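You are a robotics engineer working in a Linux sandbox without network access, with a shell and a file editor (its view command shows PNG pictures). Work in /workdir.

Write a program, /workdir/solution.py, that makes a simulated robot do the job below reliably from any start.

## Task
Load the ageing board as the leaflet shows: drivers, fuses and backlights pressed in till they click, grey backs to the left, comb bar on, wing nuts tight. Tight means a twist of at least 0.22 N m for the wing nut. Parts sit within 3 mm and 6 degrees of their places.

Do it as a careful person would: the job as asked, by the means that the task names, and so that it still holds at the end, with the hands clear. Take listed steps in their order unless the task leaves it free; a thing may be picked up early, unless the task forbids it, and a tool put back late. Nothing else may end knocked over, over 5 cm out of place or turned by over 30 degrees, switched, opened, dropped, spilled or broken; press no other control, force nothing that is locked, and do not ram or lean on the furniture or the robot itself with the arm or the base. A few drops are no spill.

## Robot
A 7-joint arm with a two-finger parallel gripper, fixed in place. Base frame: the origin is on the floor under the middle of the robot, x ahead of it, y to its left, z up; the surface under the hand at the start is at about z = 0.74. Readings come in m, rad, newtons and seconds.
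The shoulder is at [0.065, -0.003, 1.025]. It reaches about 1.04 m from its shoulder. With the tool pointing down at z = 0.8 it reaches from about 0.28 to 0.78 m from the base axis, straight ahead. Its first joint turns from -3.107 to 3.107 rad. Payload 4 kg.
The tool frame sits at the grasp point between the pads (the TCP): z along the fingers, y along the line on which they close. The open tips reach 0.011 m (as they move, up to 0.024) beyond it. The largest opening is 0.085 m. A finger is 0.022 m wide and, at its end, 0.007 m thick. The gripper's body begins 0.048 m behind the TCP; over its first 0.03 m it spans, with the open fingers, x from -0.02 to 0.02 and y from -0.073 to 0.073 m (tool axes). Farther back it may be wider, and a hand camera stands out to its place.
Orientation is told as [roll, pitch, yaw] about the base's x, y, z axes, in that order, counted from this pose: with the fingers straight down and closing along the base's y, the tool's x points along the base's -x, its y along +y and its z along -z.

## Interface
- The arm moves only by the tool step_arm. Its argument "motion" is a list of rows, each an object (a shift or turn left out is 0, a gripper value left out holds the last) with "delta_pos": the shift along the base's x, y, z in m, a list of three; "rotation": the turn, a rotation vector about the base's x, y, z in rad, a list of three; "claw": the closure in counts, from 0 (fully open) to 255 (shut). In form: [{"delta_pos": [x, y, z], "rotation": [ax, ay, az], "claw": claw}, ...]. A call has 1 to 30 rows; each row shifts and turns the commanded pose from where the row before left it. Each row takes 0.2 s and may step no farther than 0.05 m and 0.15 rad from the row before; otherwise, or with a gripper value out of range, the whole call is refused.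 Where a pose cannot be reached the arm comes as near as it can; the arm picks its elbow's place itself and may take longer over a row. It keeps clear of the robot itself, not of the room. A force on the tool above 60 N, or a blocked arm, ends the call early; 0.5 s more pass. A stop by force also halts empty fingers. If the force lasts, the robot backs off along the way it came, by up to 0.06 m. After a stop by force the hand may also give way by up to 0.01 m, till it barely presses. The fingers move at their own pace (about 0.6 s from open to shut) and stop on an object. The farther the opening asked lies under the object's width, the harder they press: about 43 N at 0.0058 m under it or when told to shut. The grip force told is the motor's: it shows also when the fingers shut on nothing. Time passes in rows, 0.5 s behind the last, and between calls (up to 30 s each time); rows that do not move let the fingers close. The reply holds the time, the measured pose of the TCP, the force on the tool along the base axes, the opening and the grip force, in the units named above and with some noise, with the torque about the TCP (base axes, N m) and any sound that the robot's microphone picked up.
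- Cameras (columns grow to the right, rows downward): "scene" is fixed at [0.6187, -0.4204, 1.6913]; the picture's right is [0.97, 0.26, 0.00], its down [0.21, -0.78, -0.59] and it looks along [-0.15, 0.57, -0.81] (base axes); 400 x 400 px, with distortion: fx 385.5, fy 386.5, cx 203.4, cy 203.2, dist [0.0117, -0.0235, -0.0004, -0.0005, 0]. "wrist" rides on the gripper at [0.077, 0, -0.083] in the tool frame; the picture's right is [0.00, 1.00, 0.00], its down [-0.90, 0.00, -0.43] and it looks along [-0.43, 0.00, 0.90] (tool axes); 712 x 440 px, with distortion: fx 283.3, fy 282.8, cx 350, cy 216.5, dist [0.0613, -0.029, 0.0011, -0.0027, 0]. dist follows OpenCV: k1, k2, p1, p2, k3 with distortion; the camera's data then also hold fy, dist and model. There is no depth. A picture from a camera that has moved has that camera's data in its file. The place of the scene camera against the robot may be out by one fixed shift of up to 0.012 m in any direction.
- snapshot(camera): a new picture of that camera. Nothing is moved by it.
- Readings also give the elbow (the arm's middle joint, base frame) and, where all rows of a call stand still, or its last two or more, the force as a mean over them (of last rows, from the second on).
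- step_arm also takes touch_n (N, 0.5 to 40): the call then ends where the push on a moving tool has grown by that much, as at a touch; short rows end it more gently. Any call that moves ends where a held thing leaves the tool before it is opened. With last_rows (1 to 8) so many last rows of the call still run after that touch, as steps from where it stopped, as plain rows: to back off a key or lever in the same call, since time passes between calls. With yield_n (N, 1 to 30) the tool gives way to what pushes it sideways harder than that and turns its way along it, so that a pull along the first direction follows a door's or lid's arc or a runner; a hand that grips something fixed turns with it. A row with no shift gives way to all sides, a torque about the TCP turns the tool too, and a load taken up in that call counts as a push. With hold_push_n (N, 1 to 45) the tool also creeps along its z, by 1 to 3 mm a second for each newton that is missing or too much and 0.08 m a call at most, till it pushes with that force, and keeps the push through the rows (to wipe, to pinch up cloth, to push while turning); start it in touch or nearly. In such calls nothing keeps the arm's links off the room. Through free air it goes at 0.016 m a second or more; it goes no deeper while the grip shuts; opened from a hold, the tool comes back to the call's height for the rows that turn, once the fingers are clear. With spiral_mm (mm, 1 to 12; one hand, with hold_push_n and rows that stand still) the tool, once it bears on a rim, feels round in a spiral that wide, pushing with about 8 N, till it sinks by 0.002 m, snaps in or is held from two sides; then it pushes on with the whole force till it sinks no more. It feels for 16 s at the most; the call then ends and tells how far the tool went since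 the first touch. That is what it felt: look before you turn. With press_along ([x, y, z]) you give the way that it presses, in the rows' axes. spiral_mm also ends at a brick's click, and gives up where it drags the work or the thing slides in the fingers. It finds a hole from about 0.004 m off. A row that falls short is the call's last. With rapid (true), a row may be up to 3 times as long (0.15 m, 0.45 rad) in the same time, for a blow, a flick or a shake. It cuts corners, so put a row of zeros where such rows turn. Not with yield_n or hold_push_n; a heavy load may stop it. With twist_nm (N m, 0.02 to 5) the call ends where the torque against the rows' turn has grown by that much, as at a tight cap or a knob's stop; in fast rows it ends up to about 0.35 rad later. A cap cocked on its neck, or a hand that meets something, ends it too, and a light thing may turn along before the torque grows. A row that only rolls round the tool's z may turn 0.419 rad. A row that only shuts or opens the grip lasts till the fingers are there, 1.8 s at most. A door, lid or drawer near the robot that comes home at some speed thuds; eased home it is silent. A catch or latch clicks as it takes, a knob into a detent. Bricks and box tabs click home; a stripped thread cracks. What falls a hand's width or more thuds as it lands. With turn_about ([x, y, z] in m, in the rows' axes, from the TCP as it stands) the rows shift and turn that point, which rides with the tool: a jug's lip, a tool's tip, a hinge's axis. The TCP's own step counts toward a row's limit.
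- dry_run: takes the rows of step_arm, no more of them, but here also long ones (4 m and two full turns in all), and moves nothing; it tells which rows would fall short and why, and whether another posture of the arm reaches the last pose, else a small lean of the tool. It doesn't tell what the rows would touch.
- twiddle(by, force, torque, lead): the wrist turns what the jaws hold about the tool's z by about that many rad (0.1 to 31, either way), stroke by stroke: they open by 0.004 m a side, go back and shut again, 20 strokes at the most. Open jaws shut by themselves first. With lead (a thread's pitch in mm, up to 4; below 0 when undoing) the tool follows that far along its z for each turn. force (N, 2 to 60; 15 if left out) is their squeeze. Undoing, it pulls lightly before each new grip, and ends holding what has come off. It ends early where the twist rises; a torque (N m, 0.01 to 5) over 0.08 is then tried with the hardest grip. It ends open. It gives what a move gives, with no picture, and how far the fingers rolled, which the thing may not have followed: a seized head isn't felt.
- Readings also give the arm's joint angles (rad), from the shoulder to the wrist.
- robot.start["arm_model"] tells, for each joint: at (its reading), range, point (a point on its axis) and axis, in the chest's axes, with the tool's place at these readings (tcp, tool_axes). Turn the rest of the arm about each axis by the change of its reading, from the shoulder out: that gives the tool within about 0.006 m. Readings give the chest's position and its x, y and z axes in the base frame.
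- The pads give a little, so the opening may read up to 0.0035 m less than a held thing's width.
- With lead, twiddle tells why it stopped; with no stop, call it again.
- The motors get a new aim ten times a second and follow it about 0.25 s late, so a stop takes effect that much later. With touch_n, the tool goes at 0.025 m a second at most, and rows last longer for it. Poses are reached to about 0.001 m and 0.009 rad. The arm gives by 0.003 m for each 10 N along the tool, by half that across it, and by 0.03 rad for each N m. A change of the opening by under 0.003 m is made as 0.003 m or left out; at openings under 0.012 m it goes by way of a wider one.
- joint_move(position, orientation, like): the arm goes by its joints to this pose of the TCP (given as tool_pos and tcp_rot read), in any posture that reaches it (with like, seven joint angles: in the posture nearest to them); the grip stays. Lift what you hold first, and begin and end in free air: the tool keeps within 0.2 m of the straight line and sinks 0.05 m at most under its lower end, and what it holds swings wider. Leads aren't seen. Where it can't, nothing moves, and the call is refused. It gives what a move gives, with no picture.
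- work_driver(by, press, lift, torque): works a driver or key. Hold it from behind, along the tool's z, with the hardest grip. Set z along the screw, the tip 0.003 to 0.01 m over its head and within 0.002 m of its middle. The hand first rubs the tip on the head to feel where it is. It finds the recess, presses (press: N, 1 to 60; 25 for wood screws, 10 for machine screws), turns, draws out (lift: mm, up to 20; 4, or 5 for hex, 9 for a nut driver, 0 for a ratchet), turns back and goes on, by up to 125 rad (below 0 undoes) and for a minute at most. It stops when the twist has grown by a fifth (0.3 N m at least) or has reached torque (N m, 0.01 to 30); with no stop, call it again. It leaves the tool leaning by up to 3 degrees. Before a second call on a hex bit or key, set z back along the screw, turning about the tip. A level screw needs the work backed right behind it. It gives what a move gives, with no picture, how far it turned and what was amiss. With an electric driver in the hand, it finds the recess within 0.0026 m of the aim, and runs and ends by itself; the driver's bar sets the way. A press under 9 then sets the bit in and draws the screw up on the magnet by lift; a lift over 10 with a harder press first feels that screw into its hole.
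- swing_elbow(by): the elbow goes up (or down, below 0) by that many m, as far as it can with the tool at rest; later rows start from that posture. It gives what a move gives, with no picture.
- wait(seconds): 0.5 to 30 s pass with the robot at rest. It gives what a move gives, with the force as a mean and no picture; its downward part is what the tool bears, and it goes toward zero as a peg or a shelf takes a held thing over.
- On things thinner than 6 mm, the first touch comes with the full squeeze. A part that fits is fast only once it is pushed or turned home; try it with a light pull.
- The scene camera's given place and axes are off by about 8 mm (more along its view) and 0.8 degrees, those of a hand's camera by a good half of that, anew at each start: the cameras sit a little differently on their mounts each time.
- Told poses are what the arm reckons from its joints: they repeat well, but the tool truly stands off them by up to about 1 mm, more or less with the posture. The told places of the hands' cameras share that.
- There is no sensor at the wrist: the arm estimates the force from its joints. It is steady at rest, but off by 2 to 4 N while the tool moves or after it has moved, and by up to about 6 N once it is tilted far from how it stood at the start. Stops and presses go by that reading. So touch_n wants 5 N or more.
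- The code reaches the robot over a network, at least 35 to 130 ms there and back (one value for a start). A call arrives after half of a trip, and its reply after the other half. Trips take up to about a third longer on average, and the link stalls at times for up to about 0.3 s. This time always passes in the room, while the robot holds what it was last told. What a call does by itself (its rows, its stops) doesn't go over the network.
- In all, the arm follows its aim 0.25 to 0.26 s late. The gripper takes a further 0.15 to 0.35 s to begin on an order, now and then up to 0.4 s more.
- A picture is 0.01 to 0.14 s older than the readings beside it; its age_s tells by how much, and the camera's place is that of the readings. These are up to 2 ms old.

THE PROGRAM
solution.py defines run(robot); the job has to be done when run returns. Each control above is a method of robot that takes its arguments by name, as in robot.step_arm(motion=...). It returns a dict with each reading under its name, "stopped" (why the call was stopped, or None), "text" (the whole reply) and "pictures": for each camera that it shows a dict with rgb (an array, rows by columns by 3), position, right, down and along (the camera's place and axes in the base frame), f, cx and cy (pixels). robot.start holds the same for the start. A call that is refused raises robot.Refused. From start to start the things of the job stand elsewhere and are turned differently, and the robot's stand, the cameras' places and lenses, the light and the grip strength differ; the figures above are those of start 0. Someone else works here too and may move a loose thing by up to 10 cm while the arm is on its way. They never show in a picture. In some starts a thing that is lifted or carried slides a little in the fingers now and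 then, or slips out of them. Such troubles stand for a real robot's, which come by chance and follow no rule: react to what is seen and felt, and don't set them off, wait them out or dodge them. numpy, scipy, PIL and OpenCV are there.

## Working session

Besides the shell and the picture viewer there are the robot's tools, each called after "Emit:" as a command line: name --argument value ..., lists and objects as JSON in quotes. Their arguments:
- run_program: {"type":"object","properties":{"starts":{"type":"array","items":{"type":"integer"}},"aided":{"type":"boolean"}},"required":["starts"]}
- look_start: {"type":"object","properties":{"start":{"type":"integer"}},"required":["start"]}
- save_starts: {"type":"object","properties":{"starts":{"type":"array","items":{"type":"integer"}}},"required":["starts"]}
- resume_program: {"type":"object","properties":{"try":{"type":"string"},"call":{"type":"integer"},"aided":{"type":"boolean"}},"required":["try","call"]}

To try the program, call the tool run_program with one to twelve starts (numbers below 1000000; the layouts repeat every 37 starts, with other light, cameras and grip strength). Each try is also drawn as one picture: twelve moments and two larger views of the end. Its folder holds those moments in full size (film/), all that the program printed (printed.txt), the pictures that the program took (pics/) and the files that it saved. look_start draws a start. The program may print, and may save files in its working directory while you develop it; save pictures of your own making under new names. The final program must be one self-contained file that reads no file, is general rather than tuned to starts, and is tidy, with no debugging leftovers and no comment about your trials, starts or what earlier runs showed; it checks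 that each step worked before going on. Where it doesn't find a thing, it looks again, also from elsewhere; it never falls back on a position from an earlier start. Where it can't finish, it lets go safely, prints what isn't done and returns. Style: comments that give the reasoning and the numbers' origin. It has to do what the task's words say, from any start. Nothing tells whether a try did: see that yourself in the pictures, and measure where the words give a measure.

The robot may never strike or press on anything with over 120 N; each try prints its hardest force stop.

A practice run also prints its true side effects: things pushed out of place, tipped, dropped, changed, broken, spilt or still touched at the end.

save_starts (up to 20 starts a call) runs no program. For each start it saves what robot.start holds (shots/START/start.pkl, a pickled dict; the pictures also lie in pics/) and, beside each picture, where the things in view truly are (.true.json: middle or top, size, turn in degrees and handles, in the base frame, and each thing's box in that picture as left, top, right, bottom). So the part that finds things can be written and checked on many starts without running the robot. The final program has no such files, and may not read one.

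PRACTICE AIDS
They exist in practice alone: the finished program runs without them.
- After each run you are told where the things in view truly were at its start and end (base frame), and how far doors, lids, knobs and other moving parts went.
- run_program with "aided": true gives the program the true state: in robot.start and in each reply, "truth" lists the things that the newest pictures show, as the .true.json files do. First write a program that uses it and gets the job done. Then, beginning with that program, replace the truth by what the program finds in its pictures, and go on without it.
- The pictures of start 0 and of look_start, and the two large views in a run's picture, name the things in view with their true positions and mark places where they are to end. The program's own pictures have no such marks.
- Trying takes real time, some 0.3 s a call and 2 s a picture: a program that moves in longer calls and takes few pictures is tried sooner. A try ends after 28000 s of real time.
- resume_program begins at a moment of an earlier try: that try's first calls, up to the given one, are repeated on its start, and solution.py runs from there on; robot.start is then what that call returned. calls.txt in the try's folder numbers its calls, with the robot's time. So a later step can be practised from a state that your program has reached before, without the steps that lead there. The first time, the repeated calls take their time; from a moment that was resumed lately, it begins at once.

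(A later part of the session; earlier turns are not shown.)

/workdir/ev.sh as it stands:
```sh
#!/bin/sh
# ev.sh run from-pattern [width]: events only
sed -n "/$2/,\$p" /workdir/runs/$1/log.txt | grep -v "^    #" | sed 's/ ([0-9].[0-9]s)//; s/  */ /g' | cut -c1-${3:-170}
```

Emit:
run_program --starts '[236,200,226,227,233,238,272,207,208,243,244,245]'

```text
start 236: the program ran to its end; ended at 2220 s after 1193 calls; force stops 0; side effects: none; picture: runs/044_start236/film.png
truly, at the start (base frame, m): blue comb bar middle [0.296, 0.35, 0.747], turned -34.0 degrees; silver spacer tube middle [0.719, 0.274, 0.785], turned -45.0 degrees; silver spacer tube middle [0.776, 0.217, 0.785], turned -45.0 degrees; white plug-in backlight middle [0.247, 0.63, 0.786], turned -45.0 degrees; white plug-in backlight middle [0.255, 0.727, 0.786], turned -45.0 degrees; white plug-in backlight middle [0.241, 0.53, 0.786], turned -45.0 degrees; green plug-in backlight middle [0.149, 0.621, 0.786], turned -45.0 degrees; green plug-in backlight middle [0.347, 0.636, 0.786], turned -45.0 degrees; green plug-in backlight middle [0.201, 0.676, 0.786], turned -45.0 degrees; orange plug-in backlight middle [0.301, 0.682, 0.786], turned -45.0 degrees; orange plug-in backlight middle [0.294, 0.583, 0.786], turned -45.0 degrees; orange plug-in backlight middle [0.195, 0.575, 0.786], turned -45.0 degrees; green driver block middle [0.395, 0.374, 0.747], turned -99.0 degrees; orange driver block middle [0.659, 0.286, 0.75], turned -45.0 degrees; white driver block middle [0.828, 0.241, 0.747], turned 63.0 degrees; purple fuse middle [0.633, 0.208, 0.757], turned -45.0 degrees
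truly, at the end (base frame, m): blue comb bar middle [0.501, 0.431, 0.856], turned -45.0 degrees; silver spacer tube middle [0.402, 0.529, 0.803], turned -45.0 degrees; silver spacer tube middle [0.599, 0.331, 0.803], turned -44.0 degrees; white plug-in backlight middle [0.445, 0.485, 0.806], turned -45.0 degrees; white plug-in backlight middle [0.464, 0.466, 0.806], turned -45.0 degrees; white plug-in backlight middle [0.427, 0.504, 0.806], turned -46.0 degrees; green plug-in backlight middle [0.501, 0.43, 0.806], turned -45.0 degrees; green plug-in backlight middle [0.482, 0.448, 0.806], turned -45.0 degrees; green plug-in backlight middle [0.519, 0.412, 0.806], turned -45.0 degrees; orange plug-in backlight middle [0.574, 0.356, 0.806], turned -45.0 degrees; orange plug-in backlight middle [0.537, 0.393, 0.806], turned -44.0 degrees; orange plug-in backlight middle [0.556, 0.375, 0.806], turned -45.0 degrees; green driver block middle [0.449, 0.402, 0.779], turned 135.0 degrees; orange driver block middle [0.504, 0.347, 0.779], turned 135.0 degrees; white driver block middle [0.394, 0.457, 0.779], turned 135.0 degrees; purple fuse middle [0.42, 0.432, 0.775], turned 135.0 degrees
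Stopped: the comb bar could not be fitted.
Not done: comb bar, left wing nut, right wing nut

start 200: the program ran to its end; ended at 2108 s after 1061 calls; force stops 0; side effects: none; picture: runs/044_start200/film.png
truly, at the start (base frame, m): blue comb bar middle [0.449, 0.158, 0.747], turned 146.0 degrees; silver spacer tube middle [0.754, 0.168, 0.785], turned -45.0 degrees; silver spacer tube middle [0.811, 0.111, 0.785], turned -45.0 degrees; white plug-in backlight middle [0.282, 0.524, 0.786], turned -45.0 degrees; white plug-in backlight middle [0.291, 0.621, 0.786], turned -45.0 degrees; white plug-in backlight middle [0.277, 0.423, 0.786], turned -45.0 degrees; green plug-in backlight middle [0.185, 0.515, 0.786], turned -45.0 degrees; green plug-in backlight middle [0.383, 0.529, 0.786], turned -45.0 degrees; green plug-in backlight middle [0.236, 0.57, 0.786], turned -45.0 degrees; orange plug-in backlight middle [0.337, 0.575, 0.786], turned -45.0 degrees; orange plug-in backlight middle [0.33, 0.476, 0.786], turned -45.0 degrees; orange plug-in backlight middle [0.231, 0.469, 0.786], turned -45.0 degrees; green driver block middle [0.626, 0.422, 0.747], turned -122.0 degrees; orange driver block middle [0.82, -0.072, 0.747], turned -93.0 degrees; white driver block middle [0.687, 0.165, 0.751], turned 161.0 degrees; purple fuse middle [0.668, 0.102, 0.757], turned -45.0 degrees
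truly, at the end (base frame, m): blue comb bar middle [0.536, 0.324, 0.851], turned 135.0 degrees; silver spacer tube middle [0.438, 0.423, 0.803], turned -45.0 degrees; silver spacer tube middle [0.635, 0.225, 0.803], turned -75.0 degrees; white plug-in backlight middle [0.481, 0.379, 0.806], turned -45.0 degrees; white plug-in backlight middle [0.499, 0.36, 0.807], turned -45.0 degrees; white plug-in backlight middle [0.462, 0.397, 0.806], turned -45.0 degrees; green plug-in backlight middle [0.536, 0.324, 0.806], turned -45.0 degrees; green plug-in backlight middle [0.517, 0.342, 0.806], turned -45.0 degrees; green plug-in backlight middle [0.554, 0.305, 0.806], turned -45.0 degrees; orange plug-in backlight middle [0.609, 0.25, 0.806], turned -45.0 degrees; orange plug-in backlight middle [0.572, 0.287, 0.806], turned -45.0 degrees; orange plug-in backlight middle [0.591, 0.269, 0.806], turned -45.0 degrees; green driver block middle [0.484, 0.296, 0.779], turned -45.0 degrees; orange driver block middle [0.54, 0.241, 0.779], turned -45.0 degrees; white driver block middle [0.429, 0.351, 0.779], turned 135.0 degrees; purple fuse middle [0.455, 0.326, 0.775], turned -45.0 degrees
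The board is loaded.

start 226: the program ran to its end; ended at 1601 s after 830 calls; force stops 0; side effects: none; picture: runs/044_start226/film.png
truly, at the start (base frame, m): blue comb bar middle [0.362, 0.11, 0.747], turned 136.0 degrees; silver spacer tube middle [0.684, 0.168, 0.785], turned -45.0 degrees; silver spacer tube middle [0.74, 0.111, 0.785], turned -45.0 degrees; white plug-in backlight middle [0.211, 0.524, 0.786], turned -45.0 degrees; white plug-in backlight middle [0.22, 0.621, 0.786], turned -45.0 degrees; white plug-in backlight middle [0.206, 0.423, 0.786], turned -45.0 degrees; green plug-in backlight middle [0.114, 0.515, 0.786], turned -45.0 degrees; green plug-in backlight middle [0.312, 0.529, 0.786], turned -45.0 degrees; green plug-in backlight middle [0.165, 0.57, 0.786], turned -45.0 degrees; orange plug-in backlight middle [0.266, 0.575, 0.786], turned -45.0 degrees; orange plug-in backlight middle [0.259, 0.476, 0.786], turned -45.0 degrees; orange plug-in backlight middle [0.16, 0.469, 0.786], turned -45.0 degrees; green driver block middle [0.79, -0.014, 0.747], turned 101.0 degrees; orange driver block middle [0.833, 0.164, 0.747], turned 159.0 degrees; white driver block middle [0.569, 0.015, 0.75], turned -106.0 degrees; purple fuse middle [0.597, 0.102, 0.757], turned -45.0 degrees
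truly, at the end (base frame, m): blue comb bar middle [0.465, 0.324, 0.851], turned 135.0 degrees; silver spacer tube middle [0.366, 0.423, 0.803], turned -45.0 degrees; silver spacer tube middle [0.564, 0.225, 0.803], turned -75.0 degrees; white plug-in backlight middle [0.41, 0.379, 0.806], turned -45.0 degrees; white plug-in backlight middle [0.429, 0.361, 0.806], turned -45.0 degrees; white plug-in backlight middle [0.391, 0.397, 0.806], turned -45.0 degrees; green plug-in backlight middle [0.465, 0.324, 0.806], turned -45.0 degrees; green plug-in backlight middle [0.446, 0.342, 0.806], turned -45.0 degrees; green plug-in backlight middle [0.483, 0.305, 0.807], turned -45.0 degrees; orange plug-in backlight middle [0.539, 0.25, 0.806], turned -45.0 degrees; orange plug-in backlight middle [0.502, 0.287, 0.806], turned -45.0 degrees; orange plug-in backlight middle [0.52, 0.268, 0.806], turned -45.0 degrees; green driver block middle [0.414, 0.296, 0.779], turned -45.0 degrees; orange driver block middle [0.469, 0.241, 0.779], turned -45.0 degrees; white driver block middle [0.359, 0.351, 0.779], turned 135.0 degrees; purple fuse middle [0.384, 0.326, 0.775], turned 135.0 degrees
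The board is loaded.

start 227: the program ran to its end; ended at 1834 s after 907 calls; force stops 0; side effects: none; picture: runs/044_start227/film.png
truly, at the start (base frame, m): blue comb bar middle [0.336, 0.186, 0.747], turned -51.0 degrees; silver spacer tube middle [0.719, 0.132, 0.785], turned -45.0 degrees; silver spacer tube middle [0.776, 0.076, 0.785], turned -45.0 degrees; white plug-in backlight middle [0.247, 0.489, 0.786], turned -45.0 degrees; white plug-in backlight middle [0.255, 0.586, 0.786], turned -45.0 degrees; white plug-in backlight middle [0.241, 0.388, 0.786], turned -45.0 degrees; green plug-in backlight middle [0.149, 0.48, 0.786], turned -45.0 degrees; green plug-in backlight middle [0.347, 0.494, 0.786], turned -45.0 degrees; green plug-in backlight middle [0.201, 0.535, 0.786], turned -45.0 degrees; orange plug-in backlight middle [0.301, 0.54, 0.786], turned -45.0 degrees; orange plug-in backlight middle [0.294, 0.441, 0.786], turned -45.0 degrees; orange plug-in backlight middle [0.195, 0.434, 0.786], turned -45.0 degrees; green driver block middle [0.335, 0.291, 0.747], turned 34.0 degrees; orange driver block middle [0.809, 0.176, 0.747], turned 167.0 degrees; white driver block middle [0.804, -0.032, 0.747], turned -36.0 degrees; purple fuse middle [0.633, 0.067, 0.757], turned -45.0 degrees
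truly, at the end (base frame, m): blue comb bar middle [0.501, 0.288, 0.851], turned -45.0 degrees; silver spacer tube middle [0.402, 0.387, 0.803], turned -45.0 degrees; silver spacer tube middle [0.6, 0.189, 0.803], turned -75.0 degrees; white plug-in backlight middle [0.445, 0.344, 0.807], turned -45.0 degrees; white plug-in backlight middle [0.463, 0.325, 0.806], turned -45.0 degrees; white plug-in backlight middle [0.427, 0.362, 0.806], turned -45.0 degrees; green plug-in backlight middle [0.501, 0.289, 0.806], turned -45.0 degrees; green plug-in backlight middle [0.482, 0.307, 0.806], turned -45.0 degrees; green plug-in backlight middle [0.519, 0.27, 0.807], turned -45.0 degrees; orange plug-in backlight middle [0.574, 0.215, 0.806], turned -45.0 degrees; orange plug-in backlight middle [0.537, 0.251, 0.806], turned -45.0 degrees; orange plug-in backlight middle [0.556, 0.233, 0.806], turned -45.0 degrees; green driver block middle [0.449, 0.261, 0.779], turned -45.0 degrees; orange driver block middle [0.504, 0.206, 0.779], turned -45.0 degrees; white driver block middle [0.394, 0.316, 0.779], turned -45.0 degrees; purple fuse middle [0.419, 0.291, 0.775], turned -45.0 degrees
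The board is loaded.

start 233: the program ran to its end; ended at 1776 s after 904 calls; force stops 0; side effects: none; picture: runs/044_start233/film.png
truly, at the start (base frame, m): blue comb bar middle [0.345, 0.233, 0.747], turned -50.0 degrees; silver spacer tube middle [0.684, 0.168, 0.785], turned -45.0 degrees; silver spacer tube middle [0.74, 0.111, 0.785], turned -45.0 degrees; white plug-in backlight middle [0.211, 0.524, 0.786], turned -45.0 degrees; white plug-in backlight middle [0.22, 0.621, 0.786], turned -45.0 degrees; white plug-in backlight middle [0.206, 0.423, 0.786], turned -45.0 degrees; green plug-in backlight middle [0.114, 0.515, 0.786], turned -45.0 degrees; green plug-in backlight middle [0.312, 0.529, 0.786], turned -45.0 degrees; green plug-in backlight middle [0.165, 0.57, 0.786], turned -45.0 degrees; orange plug-in backlight middle [0.266, 0.575, 0.786], turned -45.0 degrees; orange plug-in backlight middle [0.259, 0.476, 0.786], turned -45.0 degrees; orange plug-in backlight middle [0.16, 0.469, 0.786], turned -45.0 degrees; green driver block middle [0.712, -0.074, 0.747], turned -103.0 degrees; orange driver block middle [0.754, 0.061, 0.751], turned -54.0 degrees; white driver block middle [0.663, 0.338, 0.747], turned 96.0 degrees; purple fuse middle [0.597, 0.102, 0.757], turned -45.0 degrees
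truly, at the end (base frame, m): blue comb bar middle [0.465, 0.323, 0.851], turned -45.0 degrees; silver spacer tube middle [0.366, 0.423, 0.803], turned -46.0 degrees; silver spacer tube middle [0.564, 0.224, 0.803], turned -75.0 degrees; white plug-in backlight middle [0.41, 0.379, 0.807], turned -45.0 degrees; white plug-in backlight middle [0.428, 0.36, 0.806], turned -45.0 degrees; white plug-in backlight middle [0.392, 0.397, 0.807], turned -45.0 degrees; green plug-in backlight middle [0.465, 0.323, 0.806], turned -45.0 degrees; green plug-in backlight middle [0.447, 0.342, 0.806], turned -45.0 degrees; green plug-in backlight middle [0.483, 0.305, 0.806], turned -45.0 degrees; orange plug-in backlight middle [0.538, 0.25, 0.806], turned -45.0 degrees; orange plug-in backlight middle [0.502, 0.286, 0.806], turned -45.0 degrees; orange plug-in backlight middle [0.52, 0.268, 0.806], turned -45.0 degrees; green driver block middle [0.414, 0.296, 0.779], turned -45.0 degrees; orange driver block middle [0.469, 0.241, 0.779], turned -45.0 degrees; white driver block middle [0.359, 0.351, 0.779], turned -45.0 degrees; purple fuse middle [0.384, 0.326, 0.775], turned 135.0 degrees
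The board is loaded.

start 238: the program ran to its end; ended at 1697 s after 866 calls; force stops 0; side effects: none; picture: runs/044_start238/film.png
truly, at the start (base frame, m): blue comb bar middle [0.337, 0.272, 0.747], turned -57.0 degrees; silver spacer tube middle [0.719, 0.203, 0.785], turned -45.0 degrees; silver spacer tube middle [0.776, 0.146, 0.785], turned -45.0 degrees; white plug-in backlight middle [0.247, 0.559, 0.786], turned -45.0 degrees; white plug-in backlight middle [0.255, 0.657, 0.786], turned -45.0 degrees; white plug-in backlight middle [0.241, 0.459, 0.786], turned -45.0 degrees; green plug-in backlight middle [0.149, 0.551, 0.786], turned -45.0 degrees; green plug-in backlight middle [0.347, 0.565, 0.786], turned -45.0 degrees; green plug-in backlight middle [0.201, 0.605, 0.786], turned -45.0 degrees; orange plug-in backlight middle [0.301, 0.611, 0.786], turned -45.0 degrees; orange plug-in backlight middle [0.294, 0.512, 0.786], turned -45.0 degrees; orange plug-in backlight middle [0.195, 0.505, 0.786], turned -45.0 degrees; green driver block middle [0.685, -0.081, 0.747], turned 39.0 degrees; orange driver block middle [0.782, 0.254, 0.747], turned -143.0 degrees; white driver block middle [0.882, 0.197, 0.747], turned 61.0 degrees; purple fuse middle [0.633, 0.138, 0.757], turned -45.0 degrees
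truly, at the end (base frame, m): blue comb bar middle [0.5, 0.36, 0.851], turned 135.0 degrees; silver spacer tube middle [0.6, 0.261, 0.803], turned -75.0 degrees; white plug-in backlight middle [0.445, 0.414, 0.806], turned -45.0 degrees; white plug-in backlight middle [0.463, 0.396, 0.806], turned -45.0 degrees; white plug-in backlight middle [0.427, 0.432, 0.806], turned -45.0 degrees; green plug-in backlight middle [0.5, 0.359, 0.807], turned -45.0 degrees; green plug-in backlight middle [0.482, 0.377, 0.806], turned -45.0 degrees; green plug-in backlight middle [0.519, 0.34, 0.806], turned -45.0 degrees; orange plug-in backlight middle [0.574, 0.286, 0.806], turned -45.0 degrees; orange plug-in backlight middle [0.537, 0.322, 0.806], turned -45.0 degrees; orange plug-in backlight middle [0.555, 0.304, 0.806], turned -45.0 degrees; green driver block middle [0.449, 0.332, 0.779], turned -45.0 degrees; orange driver block middle [0.504, 0.276, 0.779], turned -45.0 degrees; white driver block middle [0.394, 0.387, 0.779], turned 135.0 degrees; purple fuse middle [0.419, 0.361, 0.775], turned 135.0 degrees; purple fuse middle [0.474, 0.306, 0.775], turned -45.0 degrees
The board is loaded.

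start 272: the program ran to its end; ended at 2159 s after 1055 calls; force stops 0; side effects: none; picture: runs/044_start272/film.png
truly, at the start (base frame, m): blue comb bar middle [0.364, 0.253, 0.747], turned -35.0 degrees; silver spacer tube middle [0.754, 0.168, 0.785], turned -45.0 degrees; silver spacer tube middle [0.811, 0.111, 0.785], turned -45.0 degrees; white plug-in backlight middle [0.282, 0.524, 0.786], turned -45.0 degrees; white plug-in backlight middle [0.291, 0.621, 0.786], turned -45.0 degrees; white plug-in backlight middle [0.277, 0.423, 0.786], turned -45.0 degrees; green plug-in backlight middle [0.185, 0.515, 0.786], turned -45.0 degrees; green plug-in backlight middle [0.383, 0.529, 0.786], turned -45.0 degrees; green plug-in backlight middle [0.236, 0.57, 0.786], turned -45.0 degrees; orange plug-in backlight middle [0.337, 0.575, 0.786], turned -45.0 degrees; orange plug-in backlight middle [0.33, 0.476, 0.786], turned -45.0 degrees; orange plug-in backlight middle [0.231, 0.469, 0.786], turned -45.0 degrees; green driver block middle [0.724, 0.3, 0.747], turned -171.0 degrees; orange driver block middle [0.871, 0.3, 0.747], turned 145.0 degrees; white driver block middle [0.783, 0.145, 0.751], turned -180.0 degrees; purple fuse middle [0.668, 0.102, 0.757], turned -45.0 degrees
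truly, at the end (base frame, m): blue comb bar middle [0.536, 0.323, 0.851], turned -45.0 degrees; silver spacer tube middle [0.437, 0.423, 0.803], turned -60.0 degrees; silver spacer tube middle [0.635, 0.225, 0.803], turned -75.0 degrees; white plug-in backlight middle [0.481, 0.379, 0.806], turned -45.0 degrees; white plug-in backlight middle [0.499, 0.36, 0.807], turned -45.0 degrees; white plug-in backlight middle [0.462, 0.397, 0.806], turned -45.0 degrees; green plug-in backlight middle [0.536, 0.323, 0.806], turned -45.0 degrees; green plug-in backlight middle [0.517, 0.342, 0.806], turned -45.0 degrees; green plug-in backlight middle [0.554, 0.305, 0.806], turned -45.0 degrees; orange plug-in backlight middle [0.609, 0.25, 0.806], turned -45.0 degrees; orange plug-in backlight middle [0.573, 0.287, 0.806], turned -45.0 degrees; orange plug-in backlight middle [0.591, 0.268, 0.806], turned -45.0 degrees; green driver block middle [0.484, 0.296, 0.779], turned -45.0 degrees; orange driver block middle [0.54, 0.241, 0.779], turned -45.0 degrees; white driver block middle [0.429, 0.351, 0.779], turned -44.0 degrees; purple fuse middle [0.454, 0.326, 0.775], turned -45.0 degrees
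The board is loaded.

start 207: the program ran to its end; ended at 3586 s after 1459 calls; force stops 0; side effects: none; picture: runs/044_start207/film.png
truly, at the start (base frame, m): blue comb bar middle [0.355, -0.121, 0.747], turned -95.0 degrees; silver spacer tube middle [0.552, -0.415, 0.785], turned -90.0 degrees; silver spacer tube middle [0.552, -0.495, 0.785], turned -90.0 degrees; white plug-in backlight middle [0.47, 0.171, 0.786], turned -90.0 degrees; white plug-in backlight middle [0.545, 0.234, 0.786], turned -90.0 degrees; white plug-in backlight middle [0.395, 0.104, 0.786], turned -90.0 degrees; green plug-in backlight middle [0.395, 0.234, 0.786], turned -90.0 degrees; green plug-in backlight middle [0.545, 0.104, 0.786], turned -90.0 degrees; green plug-in backlight middle [0.47, 0.236, 0.786], turned -90.0 degrees; orange plug-in backlight middle [0.545, 0.169, 0.786], turned -90.0 degrees; orange plug-in backlight middle [0.47, 0.104, 0.786], turned -90.0 degrees; orange plug-in backlight middle [0.395, 0.169, 0.786], turned -90.0 degrees; green driver block middle [0.46, -0.556, 0.749], turned -173.0 degrees; orange driver block middle [0.531, -0.607, 0.747], turned 80.0 degrees; white driver block middle [0.599, -0.187, 0.747], turned 27.0 degrees; purple fuse middle [0.445, -0.4, 0.757], turned -90.0 degrees
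truly, at the end (base frame, m): blue comb bar middle [0.508, -0.15, 0.851], turned -90.0 degrees; silver spacer tube middle [0.507, -0.01, 0.803], turned -90.0 degrees; silver spacer tube middle [0.507, -0.29, 0.803], turned -121.0 degrees; white plug-in backlight middle [0.508, -0.072, 0.806], turned -90.0 degrees; white plug-in backlight middle [0.508, -0.098, 0.806], turned -90.0 degrees; white plug-in backlight middle [0.508, -0.046, 0.806], turned -90.0 degrees; green plug-in backlight middle [0.508, -0.15, 0.806], turned -90.0 degrees; green plug-in backlight middle [0.508, -0.124, 0.806], turned -90.0 degrees; green plug-in backlight middle [0.508, -0.176, 0.807], turned -90.0 degrees; orange plug-in backlight middle [0.508, -0.254, 0.806], turned -90.0 degrees; orange plug-in backlight middle [0.508, -0.202, 0.806], turned -90.0 degrees; orange plug-in backlight middle [0.507, -0.228, 0.807], turned -90.0 degrees; green driver block middle [0.452, -0.133, 0.779], turned -91.0 degrees; orange driver block middle [0.452, -0.211, 0.779], turned -90.0 degrees; white driver block middle [0.452, -0.055, 0.779], turned -90.0 degrees; purple fuse middle [0.452, -0.091, 0.775], turned -90.0 degrees
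The board is loaded.

start 208: the program ran to its end; ended at 1661 s after 844 calls; force stops 0; side effects: none; picture: runs/044_start208/film.png
truly, at the start (base frame, m): blue comb bar middle [0.352, 0.22, 0.747], turned 128.0 degrees; silver spacer tube middle [0.754, 0.168, 0.785], turned -45.0 degrees; silver spacer tube middle [0.811, 0.111, 0.785], turned -45.0 degrees; white plug-in backlight middle [0.282, 0.524, 0.786], turned -45.0 degrees; white plug-in backlight middle [0.291, 0.621, 0.786], turned -45.0 degrees; white plug-in backlight middle [0.277, 0.423, 0.786], turned -45.0 degrees; green plug-in backlight middle [0.185, 0.515, 0.786], turned -45.0 degrees; green plug-in backlight middle [0.383, 0.529, 0.786], turned -45.0 degrees; green plug-in backlight middle [0.236, 0.57, 0.786], turned -45.0 degrees; orange plug-in backlight middle [0.337, 0.575, 0.786], turned -45.0 degrees; orange plug-in backlight middle [0.33, 0.476, 0.786], turned -45.0 degrees; orange plug-in backlight middle [0.231, 0.469, 0.786], turned -45.0 degrees; green driver block middle [0.453, 0.229, 0.747], turned -170.0 degrees; orange driver block middle [0.627, 0.081, 0.751], turned -30.0 degrees; white driver block middle [0.515, 0.052, 0.747], turned -87.0 degrees; purple fuse middle [0.668, 0.102, 0.757], turned -45.0 degrees
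truly, at the end (base frame, m): blue comb bar middle [0.537, 0.324, 0.851], turned 135.0 degrees; silver spacer tube middle [0.636, 0.225, 0.803], turned -75.0 degrees; white plug-in backlight middle [0.48, 0.379, 0.806], turned -45.0 degrees; white plug-in backlight middle [0.499, 0.36, 0.806], turned -45.0 degrees; green plug-in backlight middle [0.536, 0.324, 0.806], turned -45.0 degrees; green plug-in backlight middle [0.517, 0.342, 0.806], turned -45.0 degrees; green plug-in backlight middle [0.554, 0.305, 0.806], turned -45.0 degrees; orange plug-in backlight middle [0.609, 0.25, 0.806], turned -45.0 degrees; orange plug-in backlight middle [0.573, 0.287, 0.806], turned -45.0 degrees; orange plug-in backlight middle [0.591, 0.268, 0.806], turned -45.0 degrees; green driver block middle [0.484, 0.296, 0.779], turned -45.0 degrees; orange driver block middle [0.54, 0.241, 0.779], turned -45.0 degrees; white driver block middle [0.429, 0.351, 0.779], turned -45.0 degrees; purple fuse middle [0.455, 0.326, 0.775], turned -45.0 degrees; purple fuse middle [0.51, 0.271, 0.775], turned -45.0 degrees; purple fuse middle [0.565, 0.216, 0.775], turned -45.0 degrees
The board is loaded.

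start 243: the program ran to its end; ended at 1797 s after 888 calls; force stops 0; side effects: none; picture: runs/044_start243/film.png
truly, at the start (base frame, m): blue comb bar middle [0.322, 0.214, 0.747], turned -32.0 degrees; silver spacer tube middle [0.719, 0.132, 0.785], turned -45.0 degrees; silver spacer tube middle [0.776, 0.076, 0.785], turned -45.0 degrees; white plug-in backlight middle [0.247, 0.489, 0.786], turned -45.0 degrees; white plug-in backlight middle [0.255, 0.586, 0.786], turned -45.0 degrees; white plug-in backlight middle [0.241, 0.388, 0.786], turned -45.0 degrees; green plug-in backlight middle [0.149, 0.48, 0.786], turned -45.0 degrees; green plug-in backlight middle [0.347, 0.494, 0.786], turned -45.0 degrees; green plug-in backlight middle [0.201, 0.535, 0.786], turned -45.0 degrees; orange plug-in backlight middle [0.301, 0.54, 0.786], turned -45.0 degrees; orange plug-in backlight middle [0.294, 0.441, 0.786], turned -45.0 degrees; orange plug-in backlight middle [0.195, 0.434, 0.786], turned -45.0 degrees; green driver block middle [0.665, -0.171, 0.747], turned -67.0 degrees; orange driver block middle [0.702, -0.133, 0.747], turned 12.0 degrees; white driver block middle [0.902, 0.019, 0.747], turned -10.0 degrees; purple fuse middle [0.633, 0.067, 0.757], turned -45.0 degrees
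truly, at the end (base frame, m): blue comb bar middle [0.501, 0.289, 0.851], turned -45.0 degrees; silver spacer tube middle [0.402, 0.388, 0.803], turned -24.0 degrees; silver spacer tube middle [0.6, 0.19, 0.803], turned -76.0 degrees; white plug-in backlight middle [0.446, 0.344, 0.806], turned -45.0 degrees; white plug-in backlight middle [0.464, 0.325, 0.806], turned -45.0 degrees; white plug-in backlight middle [0.427, 0.362, 0.806], turned -45.0 degrees; green plug-in backlight middle [0.5, 0.288, 0.806], turned -45.0 degrees; green plug-in backlight middle [0.482, 0.307, 0.806], turned -45.0 degrees; green plug-in backlight middle [0.519, 0.27, 0.807], turned -45.0 degrees; orange plug-in backlight middle [0.574, 0.215, 0.806], turned -45.0 degrees; orange plug-in backlight middle [0.537, 0.251, 0.806], turned -45.0 degrees; orange plug-in backlight middle [0.555, 0.233, 0.806], turned -45.0 degrees; green driver block middle [0.449, 0.261, 0.779], turned -45.0 degrees; orange driver block middle [0.504, 0.206, 0.779], turned -45.0 degrees; white driver block middle [0.394, 0.316, 0.779], turned -45.0 degrees; purple fuse middle [0.419, 0.291, 0.775], turned -45.0 degrees
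The board is loaded.

start 244: the program ran to its end; ended at 1820 s after 900 calls; force stops 0; side effects: none; picture: runs/044_start244/film.png
truly, at the start (base frame, m): blue comb bar middle [0.355, -0.121, 0.747], turned -95.0 degrees; silver spacer tube middle [0.552, -0.415, 0.785], turned -90.0 degrees; silver spacer tube middle [0.552, -0.495, 0.785], turned -90.0 degrees; white plug-in backlight middle [0.47, 0.171, 0.786], turned -90.0 degrees; white plug-in backlight middle [0.545, 0.234, 0.786], turned -90.0 degrees; white plug-in backlight middle [0.395, 0.104, 0.786], turned -90.0 degrees; green plug-in backlight middle [0.395, 0.234, 0.786], turned -90.0 degrees; green plug-in backlight middle [0.545, 0.104, 0.786], turned -90.0 degrees; green plug-in backlight middle [0.47, 0.236, 0.786], turned -90.0 degrees; orange plug-in backlight middle [0.545, 0.169, 0.786], turned -90.0 degrees; orange plug-in backlight middle [0.47, 0.104, 0.786], turned -90.0 degrees; orange plug-in backlight middle [0.395, 0.169, 0.786], turned -90.0 degrees; green driver block middle [0.46, -0.556, 0.749], turned -173.0 degrees; orange driver block middle [0.531, -0.607, 0.747], turned 80.0 degrees; white driver block middle [0.599, -0.187, 0.747], turned 27.0 degrees; purple fuse middle [0.445, -0.4, 0.757], turned -90.0 degrees
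truly, at the end (base frame, m): blue comb bar middle [0.508, -0.15, 0.851], turned -90.0 degrees; silver spacer tube middle [0.508, -0.009, 0.803], turned -90.0 degrees; silver spacer tube middle [0.508, -0.289, 0.803], turned -120.0 degrees; white plug-in backlight middle [0.507, -0.072, 0.806], turned -90.0 degrees; white plug-in backlight middle [0.508, -0.098, 0.806], turned -90.0 degrees; white plug-in backlight middle [0.507, -0.046, 0.806], turned -90.0 degrees; green plug-in backlight middle [0.508, -0.15, 0.806], turned -90.0 degrees; green plug-in backlight middle [0.507, -0.124, 0.806], turned -90.0 degrees; green plug-in backlight middle [0.507, -0.176, 0.807], turned -90.0 degrees; orange plug-in backlight middle [0.508, -0.254, 0.806], turned -90.0 degrees; orange plug-in backlight middle [0.508, -0.202, 0.806], turned -90.0 degrees; orange plug-in backlight middle [0.508, -0.228, 0.806], turned -90.0 degrees; green driver block middle [0.452, -0.133, 0.779], turned -91.0 degrees; orange driver block middle [0.452, -0.211, 0.779], turned -90.0 degrees; white driver block middle [0.452, -0.055, 0.779], turned 90.0 degrees; purple fuse middle [0.452, -0.091, 0.775], turned -90.0 degrees
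The board is loaded.

start 245: the program ran to its end; ended at 1569 s after 813 calls; force stops 0; side effects: none; picture: runs/044_start245/film.png
truly, at the start (base frame, m): blue comb bar middle [0.352, 0.22, 0.747], turned 128.0 degrees; silver spacer tube middle [0.754, 0.168, 0.785], turned -45.0 degrees; silver spacer tube middle [0.811, 0.111, 0.785], turned -45.0 degrees; white plug-in backlight middle [0.282, 0.524, 0.786], turned -45.0 degrees; white plug-in backlight middle [0.291, 0.621, 0.786], turned -45.0 degrees; white plug-in backlight middle [0.277, 0.423, 0.786], turned -45.0 degrees; green plug-in backlight middle [0.185, 0.515, 0.786], turned -45.0 degrees; green plug-in backlight middle [0.383, 0.529, 0.786], turned -45.0 degrees; green plug-in backlight middle [0.236, 0.57, 0.786], turned -45.0 degrees; orange plug-in backlight middle [0.337, 0.575, 0.786], turned -45.0 degrees; orange plug-in backlight middle [0.33, 0.476, 0.786], turned -45.0 degrees; orange plug-in backlight middle [0.231, 0.469, 0.786], turned -45.0 degrees; green driver block middle [0.453, 0.229, 0.747], turned -170.0 degrees; orange driver block middle [0.627, 0.081, 0.751], turned -30.0 degrees; white driver block middle [0.515, 0.052, 0.747], turned -87.0 degrees; purple fuse middle [0.668, 0.102, 0.757], turned -45.0 degrees
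truly, at the end (base frame, m): blue comb bar middle [0.537, 0.323, 0.851], turned 135.0 degrees; silver spacer tube middle [0.437, 0.422, 0.803], turned -45.0 degrees; silver spacer tube middle [0.635, 0.225, 0.803], turned -75.0 degrees; white plug-in backlight middle [0.481, 0.379, 0.807], turned -45.0 degrees; white plug-in backlight middle [0.499, 0.361, 0.806], turned -45.0 degrees; white plug-in backlight middle [0.463, 0.397, 0.807], turned -45.0 degrees; green plug-in backlight middle [0.536, 0.323, 0.806], turned -45.0 degrees; green plug-in backlight middle [0.518, 0.342, 0.806], turned -45.0 degrees; green plug-in backlight middle [0.554, 0.305, 0.806], turned -45.0 degrees; orange plug-in backlight middle [0.609, 0.25, 0.806], turned -45.0 degrees; orange plug-in backlight middle [0.572, 0.287, 0.806], turned -45.0 degrees; orange plug-in backlight middle [0.591, 0.268, 0.806], turned -45.0 degrees; green driver block middle [0.484, 0.296, 0.779], turned -45.0 degrees; orange driver block middle [0.54, 0.241, 0.779], turned -45.0 degrees; white driver block middle [0.429, 0.351, 0.779], turned -45.0 degrees; purple fuse middle [0.454, 0.326, 0.775], turned -45.0 degrees
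The board is loaded.
```

```bash
cd /workdir && ./ev.sh 044_start236 "== comb bar" 220 | head -120
```

```text
== comb bar
 plan comb bar w=24/34 d=7.0 yaw -84 lean 0 roll -0 -> HOME yaw -86 lean -0 at [501. 430. 843.] tilt 0
 refit #658 comb bar share 1.00 moved [-0.1 -0.1 -0.1] rot [ 0.1 0.1 -0. ] 
 !! Mover.go: Trouble('a move was stopped: stopped in row 6: the held thing left the tool; the commanded pose is now the measured one')
 !! Job.line_up: Trouble('a move was stopped: stopped in row 6: the held thing left the tool; the commanded pose is now the measured one')
 !! Job.insert: Trouble('a move was stopped: stopped in row 6: the held thing left the tool; the commanded pose is now the measured one')
PRINT At the comb bar: a move was stopped: stopped in row 6: the held thing left the tool; the commanded pose is now the measured one.
 recovered likely [406.3 401.5 739.9] [140.1 0. -0. ]
 examine for blue comb bar at [406. 401. 747.]
 match #671 blue comb bar g=1 n=0 score -0.70 [103.7 651.5 753.7] [136.3 -3.3 2. ] 
 match #671 blue comb bar g=2 n=501 score 0.91 [350.1 359.4 739.8] [142.2 0. 0. ] 
 ENTER blue comb bar [350.1 359.4 739.8] [142.2 0. 0. ]
 plan comb bar w=24/34 d=7.0 yaw -84 lean -0 roll -0 -> HOME yaw -86 lean -0 at [501. 430. 843.] tilt 0
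 refit #678 comb bar share 0.99 moved [-0.3 -0.1 0.1] rot [ 0. 0. -0.] 
 in_hand #687 foot d(tool)=[0. 0. 0.] rot [0. 0. 0.] share 
 board_near #687 d=[-0.1 -0.2 -0.3]
 line_up tool home [501.2 429.9 873.3]
 sink True d=[0.3 0.4 5.7]
 seat comb bar True d=[0.2 0.5 5.6]
 push 2 F=[-2.11 0.44 5.48] 
 push 2 F=[-1.7 0.86 2.96] 
 touch 4.8
 touch 4.9
 !! Job.secure: Trouble('the comb bar is not all the way down')
PRINT At the comb bar: the comb bar is not all the way down.
 recovered likely [501.2 430.1 843.3] [135. -0. 0.1]
 examine for blue comb bar at [501. 430. 850.]
 match #706 blue comb bar g=1 n=0 score 0.86 [501.6 430.9 848.6] [135. 0. -1.1] 
 ENTER blue comb bar [501.6 430.9 848.6] [135. 0. -1.1]
 plan comb bar w=24/34 d=6.8 yaw -86 lean 0 roll -0 -> HOME yaw -86 lean -0 at [501. 430. 843.] tilt 0
 refit #713 comb bar share 0.99 moved [-0.1 -0.3 0.2] rot [-0. -0. -0.] 
 in_hand #720 foot d(tool)=[0. 0. 0.] rot [0. 0. 0.] share 
 board_near #720 d=[-0. -0.1 -0.3]
 line_up tool home [501.1 430. 874.2]
 sink True d=[0.2 0.6 5.8]
 seat comb bar True d=[-0.1 0.1 5.8]
 push 2 F=[-0.71 0.75 5.6 ] 
 push 2 F=[-1.08 0.66 3.13] 
 touch 4.7
 touch 5.1
 !! Job.secure: Trouble('the comb bar is not all the way down')
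PRINT At the comb bar: the comb bar is not all the way down.
 recovered likely [501.2 430.1 843.3] [135. -0. 0.1]
 examine for blue comb bar at [501. 430. 850.]
 match #739 blue comb bar g=1 n=0 score 0.85 [501.8 430.5 848.3] [135. 0. -0.9] 
 ENTER blue comb bar [501.8 430.5 848.3] [135. 0. -0.9]
 plan comb bar w=24/34 d=6.0 yaw 94 lean 5 roll 0 -> HOME yaw -86 lean 5 at [501. 430. 843.] tilt 0
 refit #747 comb bar share 0.99 moved [0.3 0.3 0.2] rot [0. 0.1 0. ] 
 in_hand #757 foot d(tool)=[0. 0. 0.] rot [0. 0. 0.] share 
 board_near #757 d=[ 0.2 -0. -0.2]
 line_up tool home [501.5 430.1 874.7]
 sink True d=[0.3 0.1 5.1]
 seat comb bar True d=[-0.3 0.4 5.2]
 push 2 F=[-0.78 -0.94 4.73] 
 push 2 F=[-0.43 -0.76 3.49] 
 touch 4.9
 touch 4.8
 !! Job.secure: Trouble('the comb bar is not all the way down')
PRINT At the comb bar: the comb bar is not all the way down.
 recovered likely [501.2 430.1 843.3] [-45. 0. -0.1]
 examine for blue comb bar at [501. 430. 850.]
 match #776 blue comb bar g=1 n=0 score 0.84 [501.5 430.9 848.3] [-45. -0.1 0.9] 
 ENTER blue comb bar [501.5 430.9 848.3] [-45. -0.1 0.9]
 plan comb bar w=24/34 d=6.8 yaw 94 lean -0 roll 0 -> HOME yaw -86 lean 0 at [501. 430. 843.] tilt 0
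 refit #784 comb bar share 0.98 moved [0. 0.1 0.2] rot [ 0. 0.1 -0. ] 
 in_hand #793 foot d(tool)=[0. 0. 0.] rot [0. 0. 0.] share 
 board_near #793 d=[-0.1 -0.1 -0.3]
 line_up tool home [501.2 430. 873.7]
 sink True d=[ 0.1 -0. 5.6]
 seat comb bar True d=[-0.6 0.1 5.6]
 push 2 F=[-2.55 0.73 4.51] 
 push 2 F=[-2.5 -0.07 3.32] 
 touch 4.9
 touch 4.8
 !! Job.secure: Trouble('the comb bar is not all the way down')
PRINT At the comb bar: the comb bar is not all the way down.
 recovered likely [501.2 430.1 843.3] [135. -0. 0.1]
 examine for blue comb bar at [501. 430. 850.]
 match #812 blue comb bar g=1 n=0 score 0.83 [501.6 430.5 848.4] [135.1 0. -0.6] 
 ENTER blue comb bar [501.6 430.5 848.4] [135.1 0. -0.6]
 plan comb bar w=24/34 d=5.7 yaw -85 lean -10 roll -0 -> HOME yaw -86 lean -10 at [501. 430. 843.] tilt 0
 refit #819 comb bar share 0.95 moved [ 0. -0.5 0.3] rot [-0. -0.1 -0. ] 
 in_hand #826 foot d(tool)=[0. 0. 0.] rot [0. 0. 0.] share 
 board_near #826 d=[-0.1 -0.6 -0.5]
 line_up tool home [501.3 429.3 875.7]
 sink True d=[0.1 0.8 5.9]
 seat comb bar True d=[0. 0.3 5.7]
 push 2 F=[-0.74 -1.84 6.05] 
 push 2 F=[-1.07 -2.13 3.67] 
 touch 4.7
 touch 5.1
 !! Job.secure: Trouble('the comb bar is not all the way down')
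PRINT At the comb bar: the comb bar is not all the way down.
 recovered likely [501.2 430.1 843.3] [135. -0. 0.1]
 examine for blue comb bar at [501. 430. 850.]
 match #845 blue comb bar g=1 n=0 score 0.86 [501.7 430.6 848.7] [135. -0. -0.8] 
 ENTER blue comb bar [501.7 430.6 848.7] [135. -0. -0.8]
 plan comb bar w=24/34 d=6.8 yaw 94 lean -0 roll 0 -> HOME yaw -86 lean -0 at [501. 430. 843.] tilt 0
 refit #852 comb bar share 0.99 moved [-0.1 0.2 0.1] rot [-0. 0. 0.] 
 in_hand #861 foot d(tool)=[0. 0. 0.] rot [0. 0. 0.] share 
 board_near #861 d=[-0. -0.1 -0.4]
 line_up tool home [501.4 429.9 873.5]
 sink True d=[-0.5 -0.3 5.8]
 seat comb bar True d=[-0.1 -0.6 5.8]
 push 2 F=[-0.61 0.01 6.02] 
 push 2 F=[-1.61 -1.06 4.31] 
 push 2 F=[-1.56 -0.41 2.21] 
 touch 4.8
 touch 4.9
 !! Job.secure: Trouble('the comb bar is not all the way down')
PRINT At the comb bar: the comb bar is not all the way down.
 recovered likely [501.2 430.1 843.3] [-45. 0. -0.1]
 examine for blue comb bar at [501. 430. 850.]
 match #881 blue comb bar g=1 n=0 score 0.82 [501.8 430.3 849. ] [-44.9 0. 0.6] 
 ENTER blue comb bar [501.8 430.3 849. ] [-44.9 0. 0.6]
 plan comb bar w=24/34 d=5.9 yaw -86 lean -5 roll -0 -> HOME yaw -86 lean -5 at [501. 430. 843.] tilt 0
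 refit #888 comb bar share 0.99 moved [ 0.2 -0.5 0.2] rot [-0. -0. -0.1] 
 in_hand #895 foot d(tool)=[0. 0. 0.] rot [0. 0. 0.] share 
 board_near #895 d=[-0. 0. -0.4]
 line_up tool home [500.9 430.5 874.9]
```

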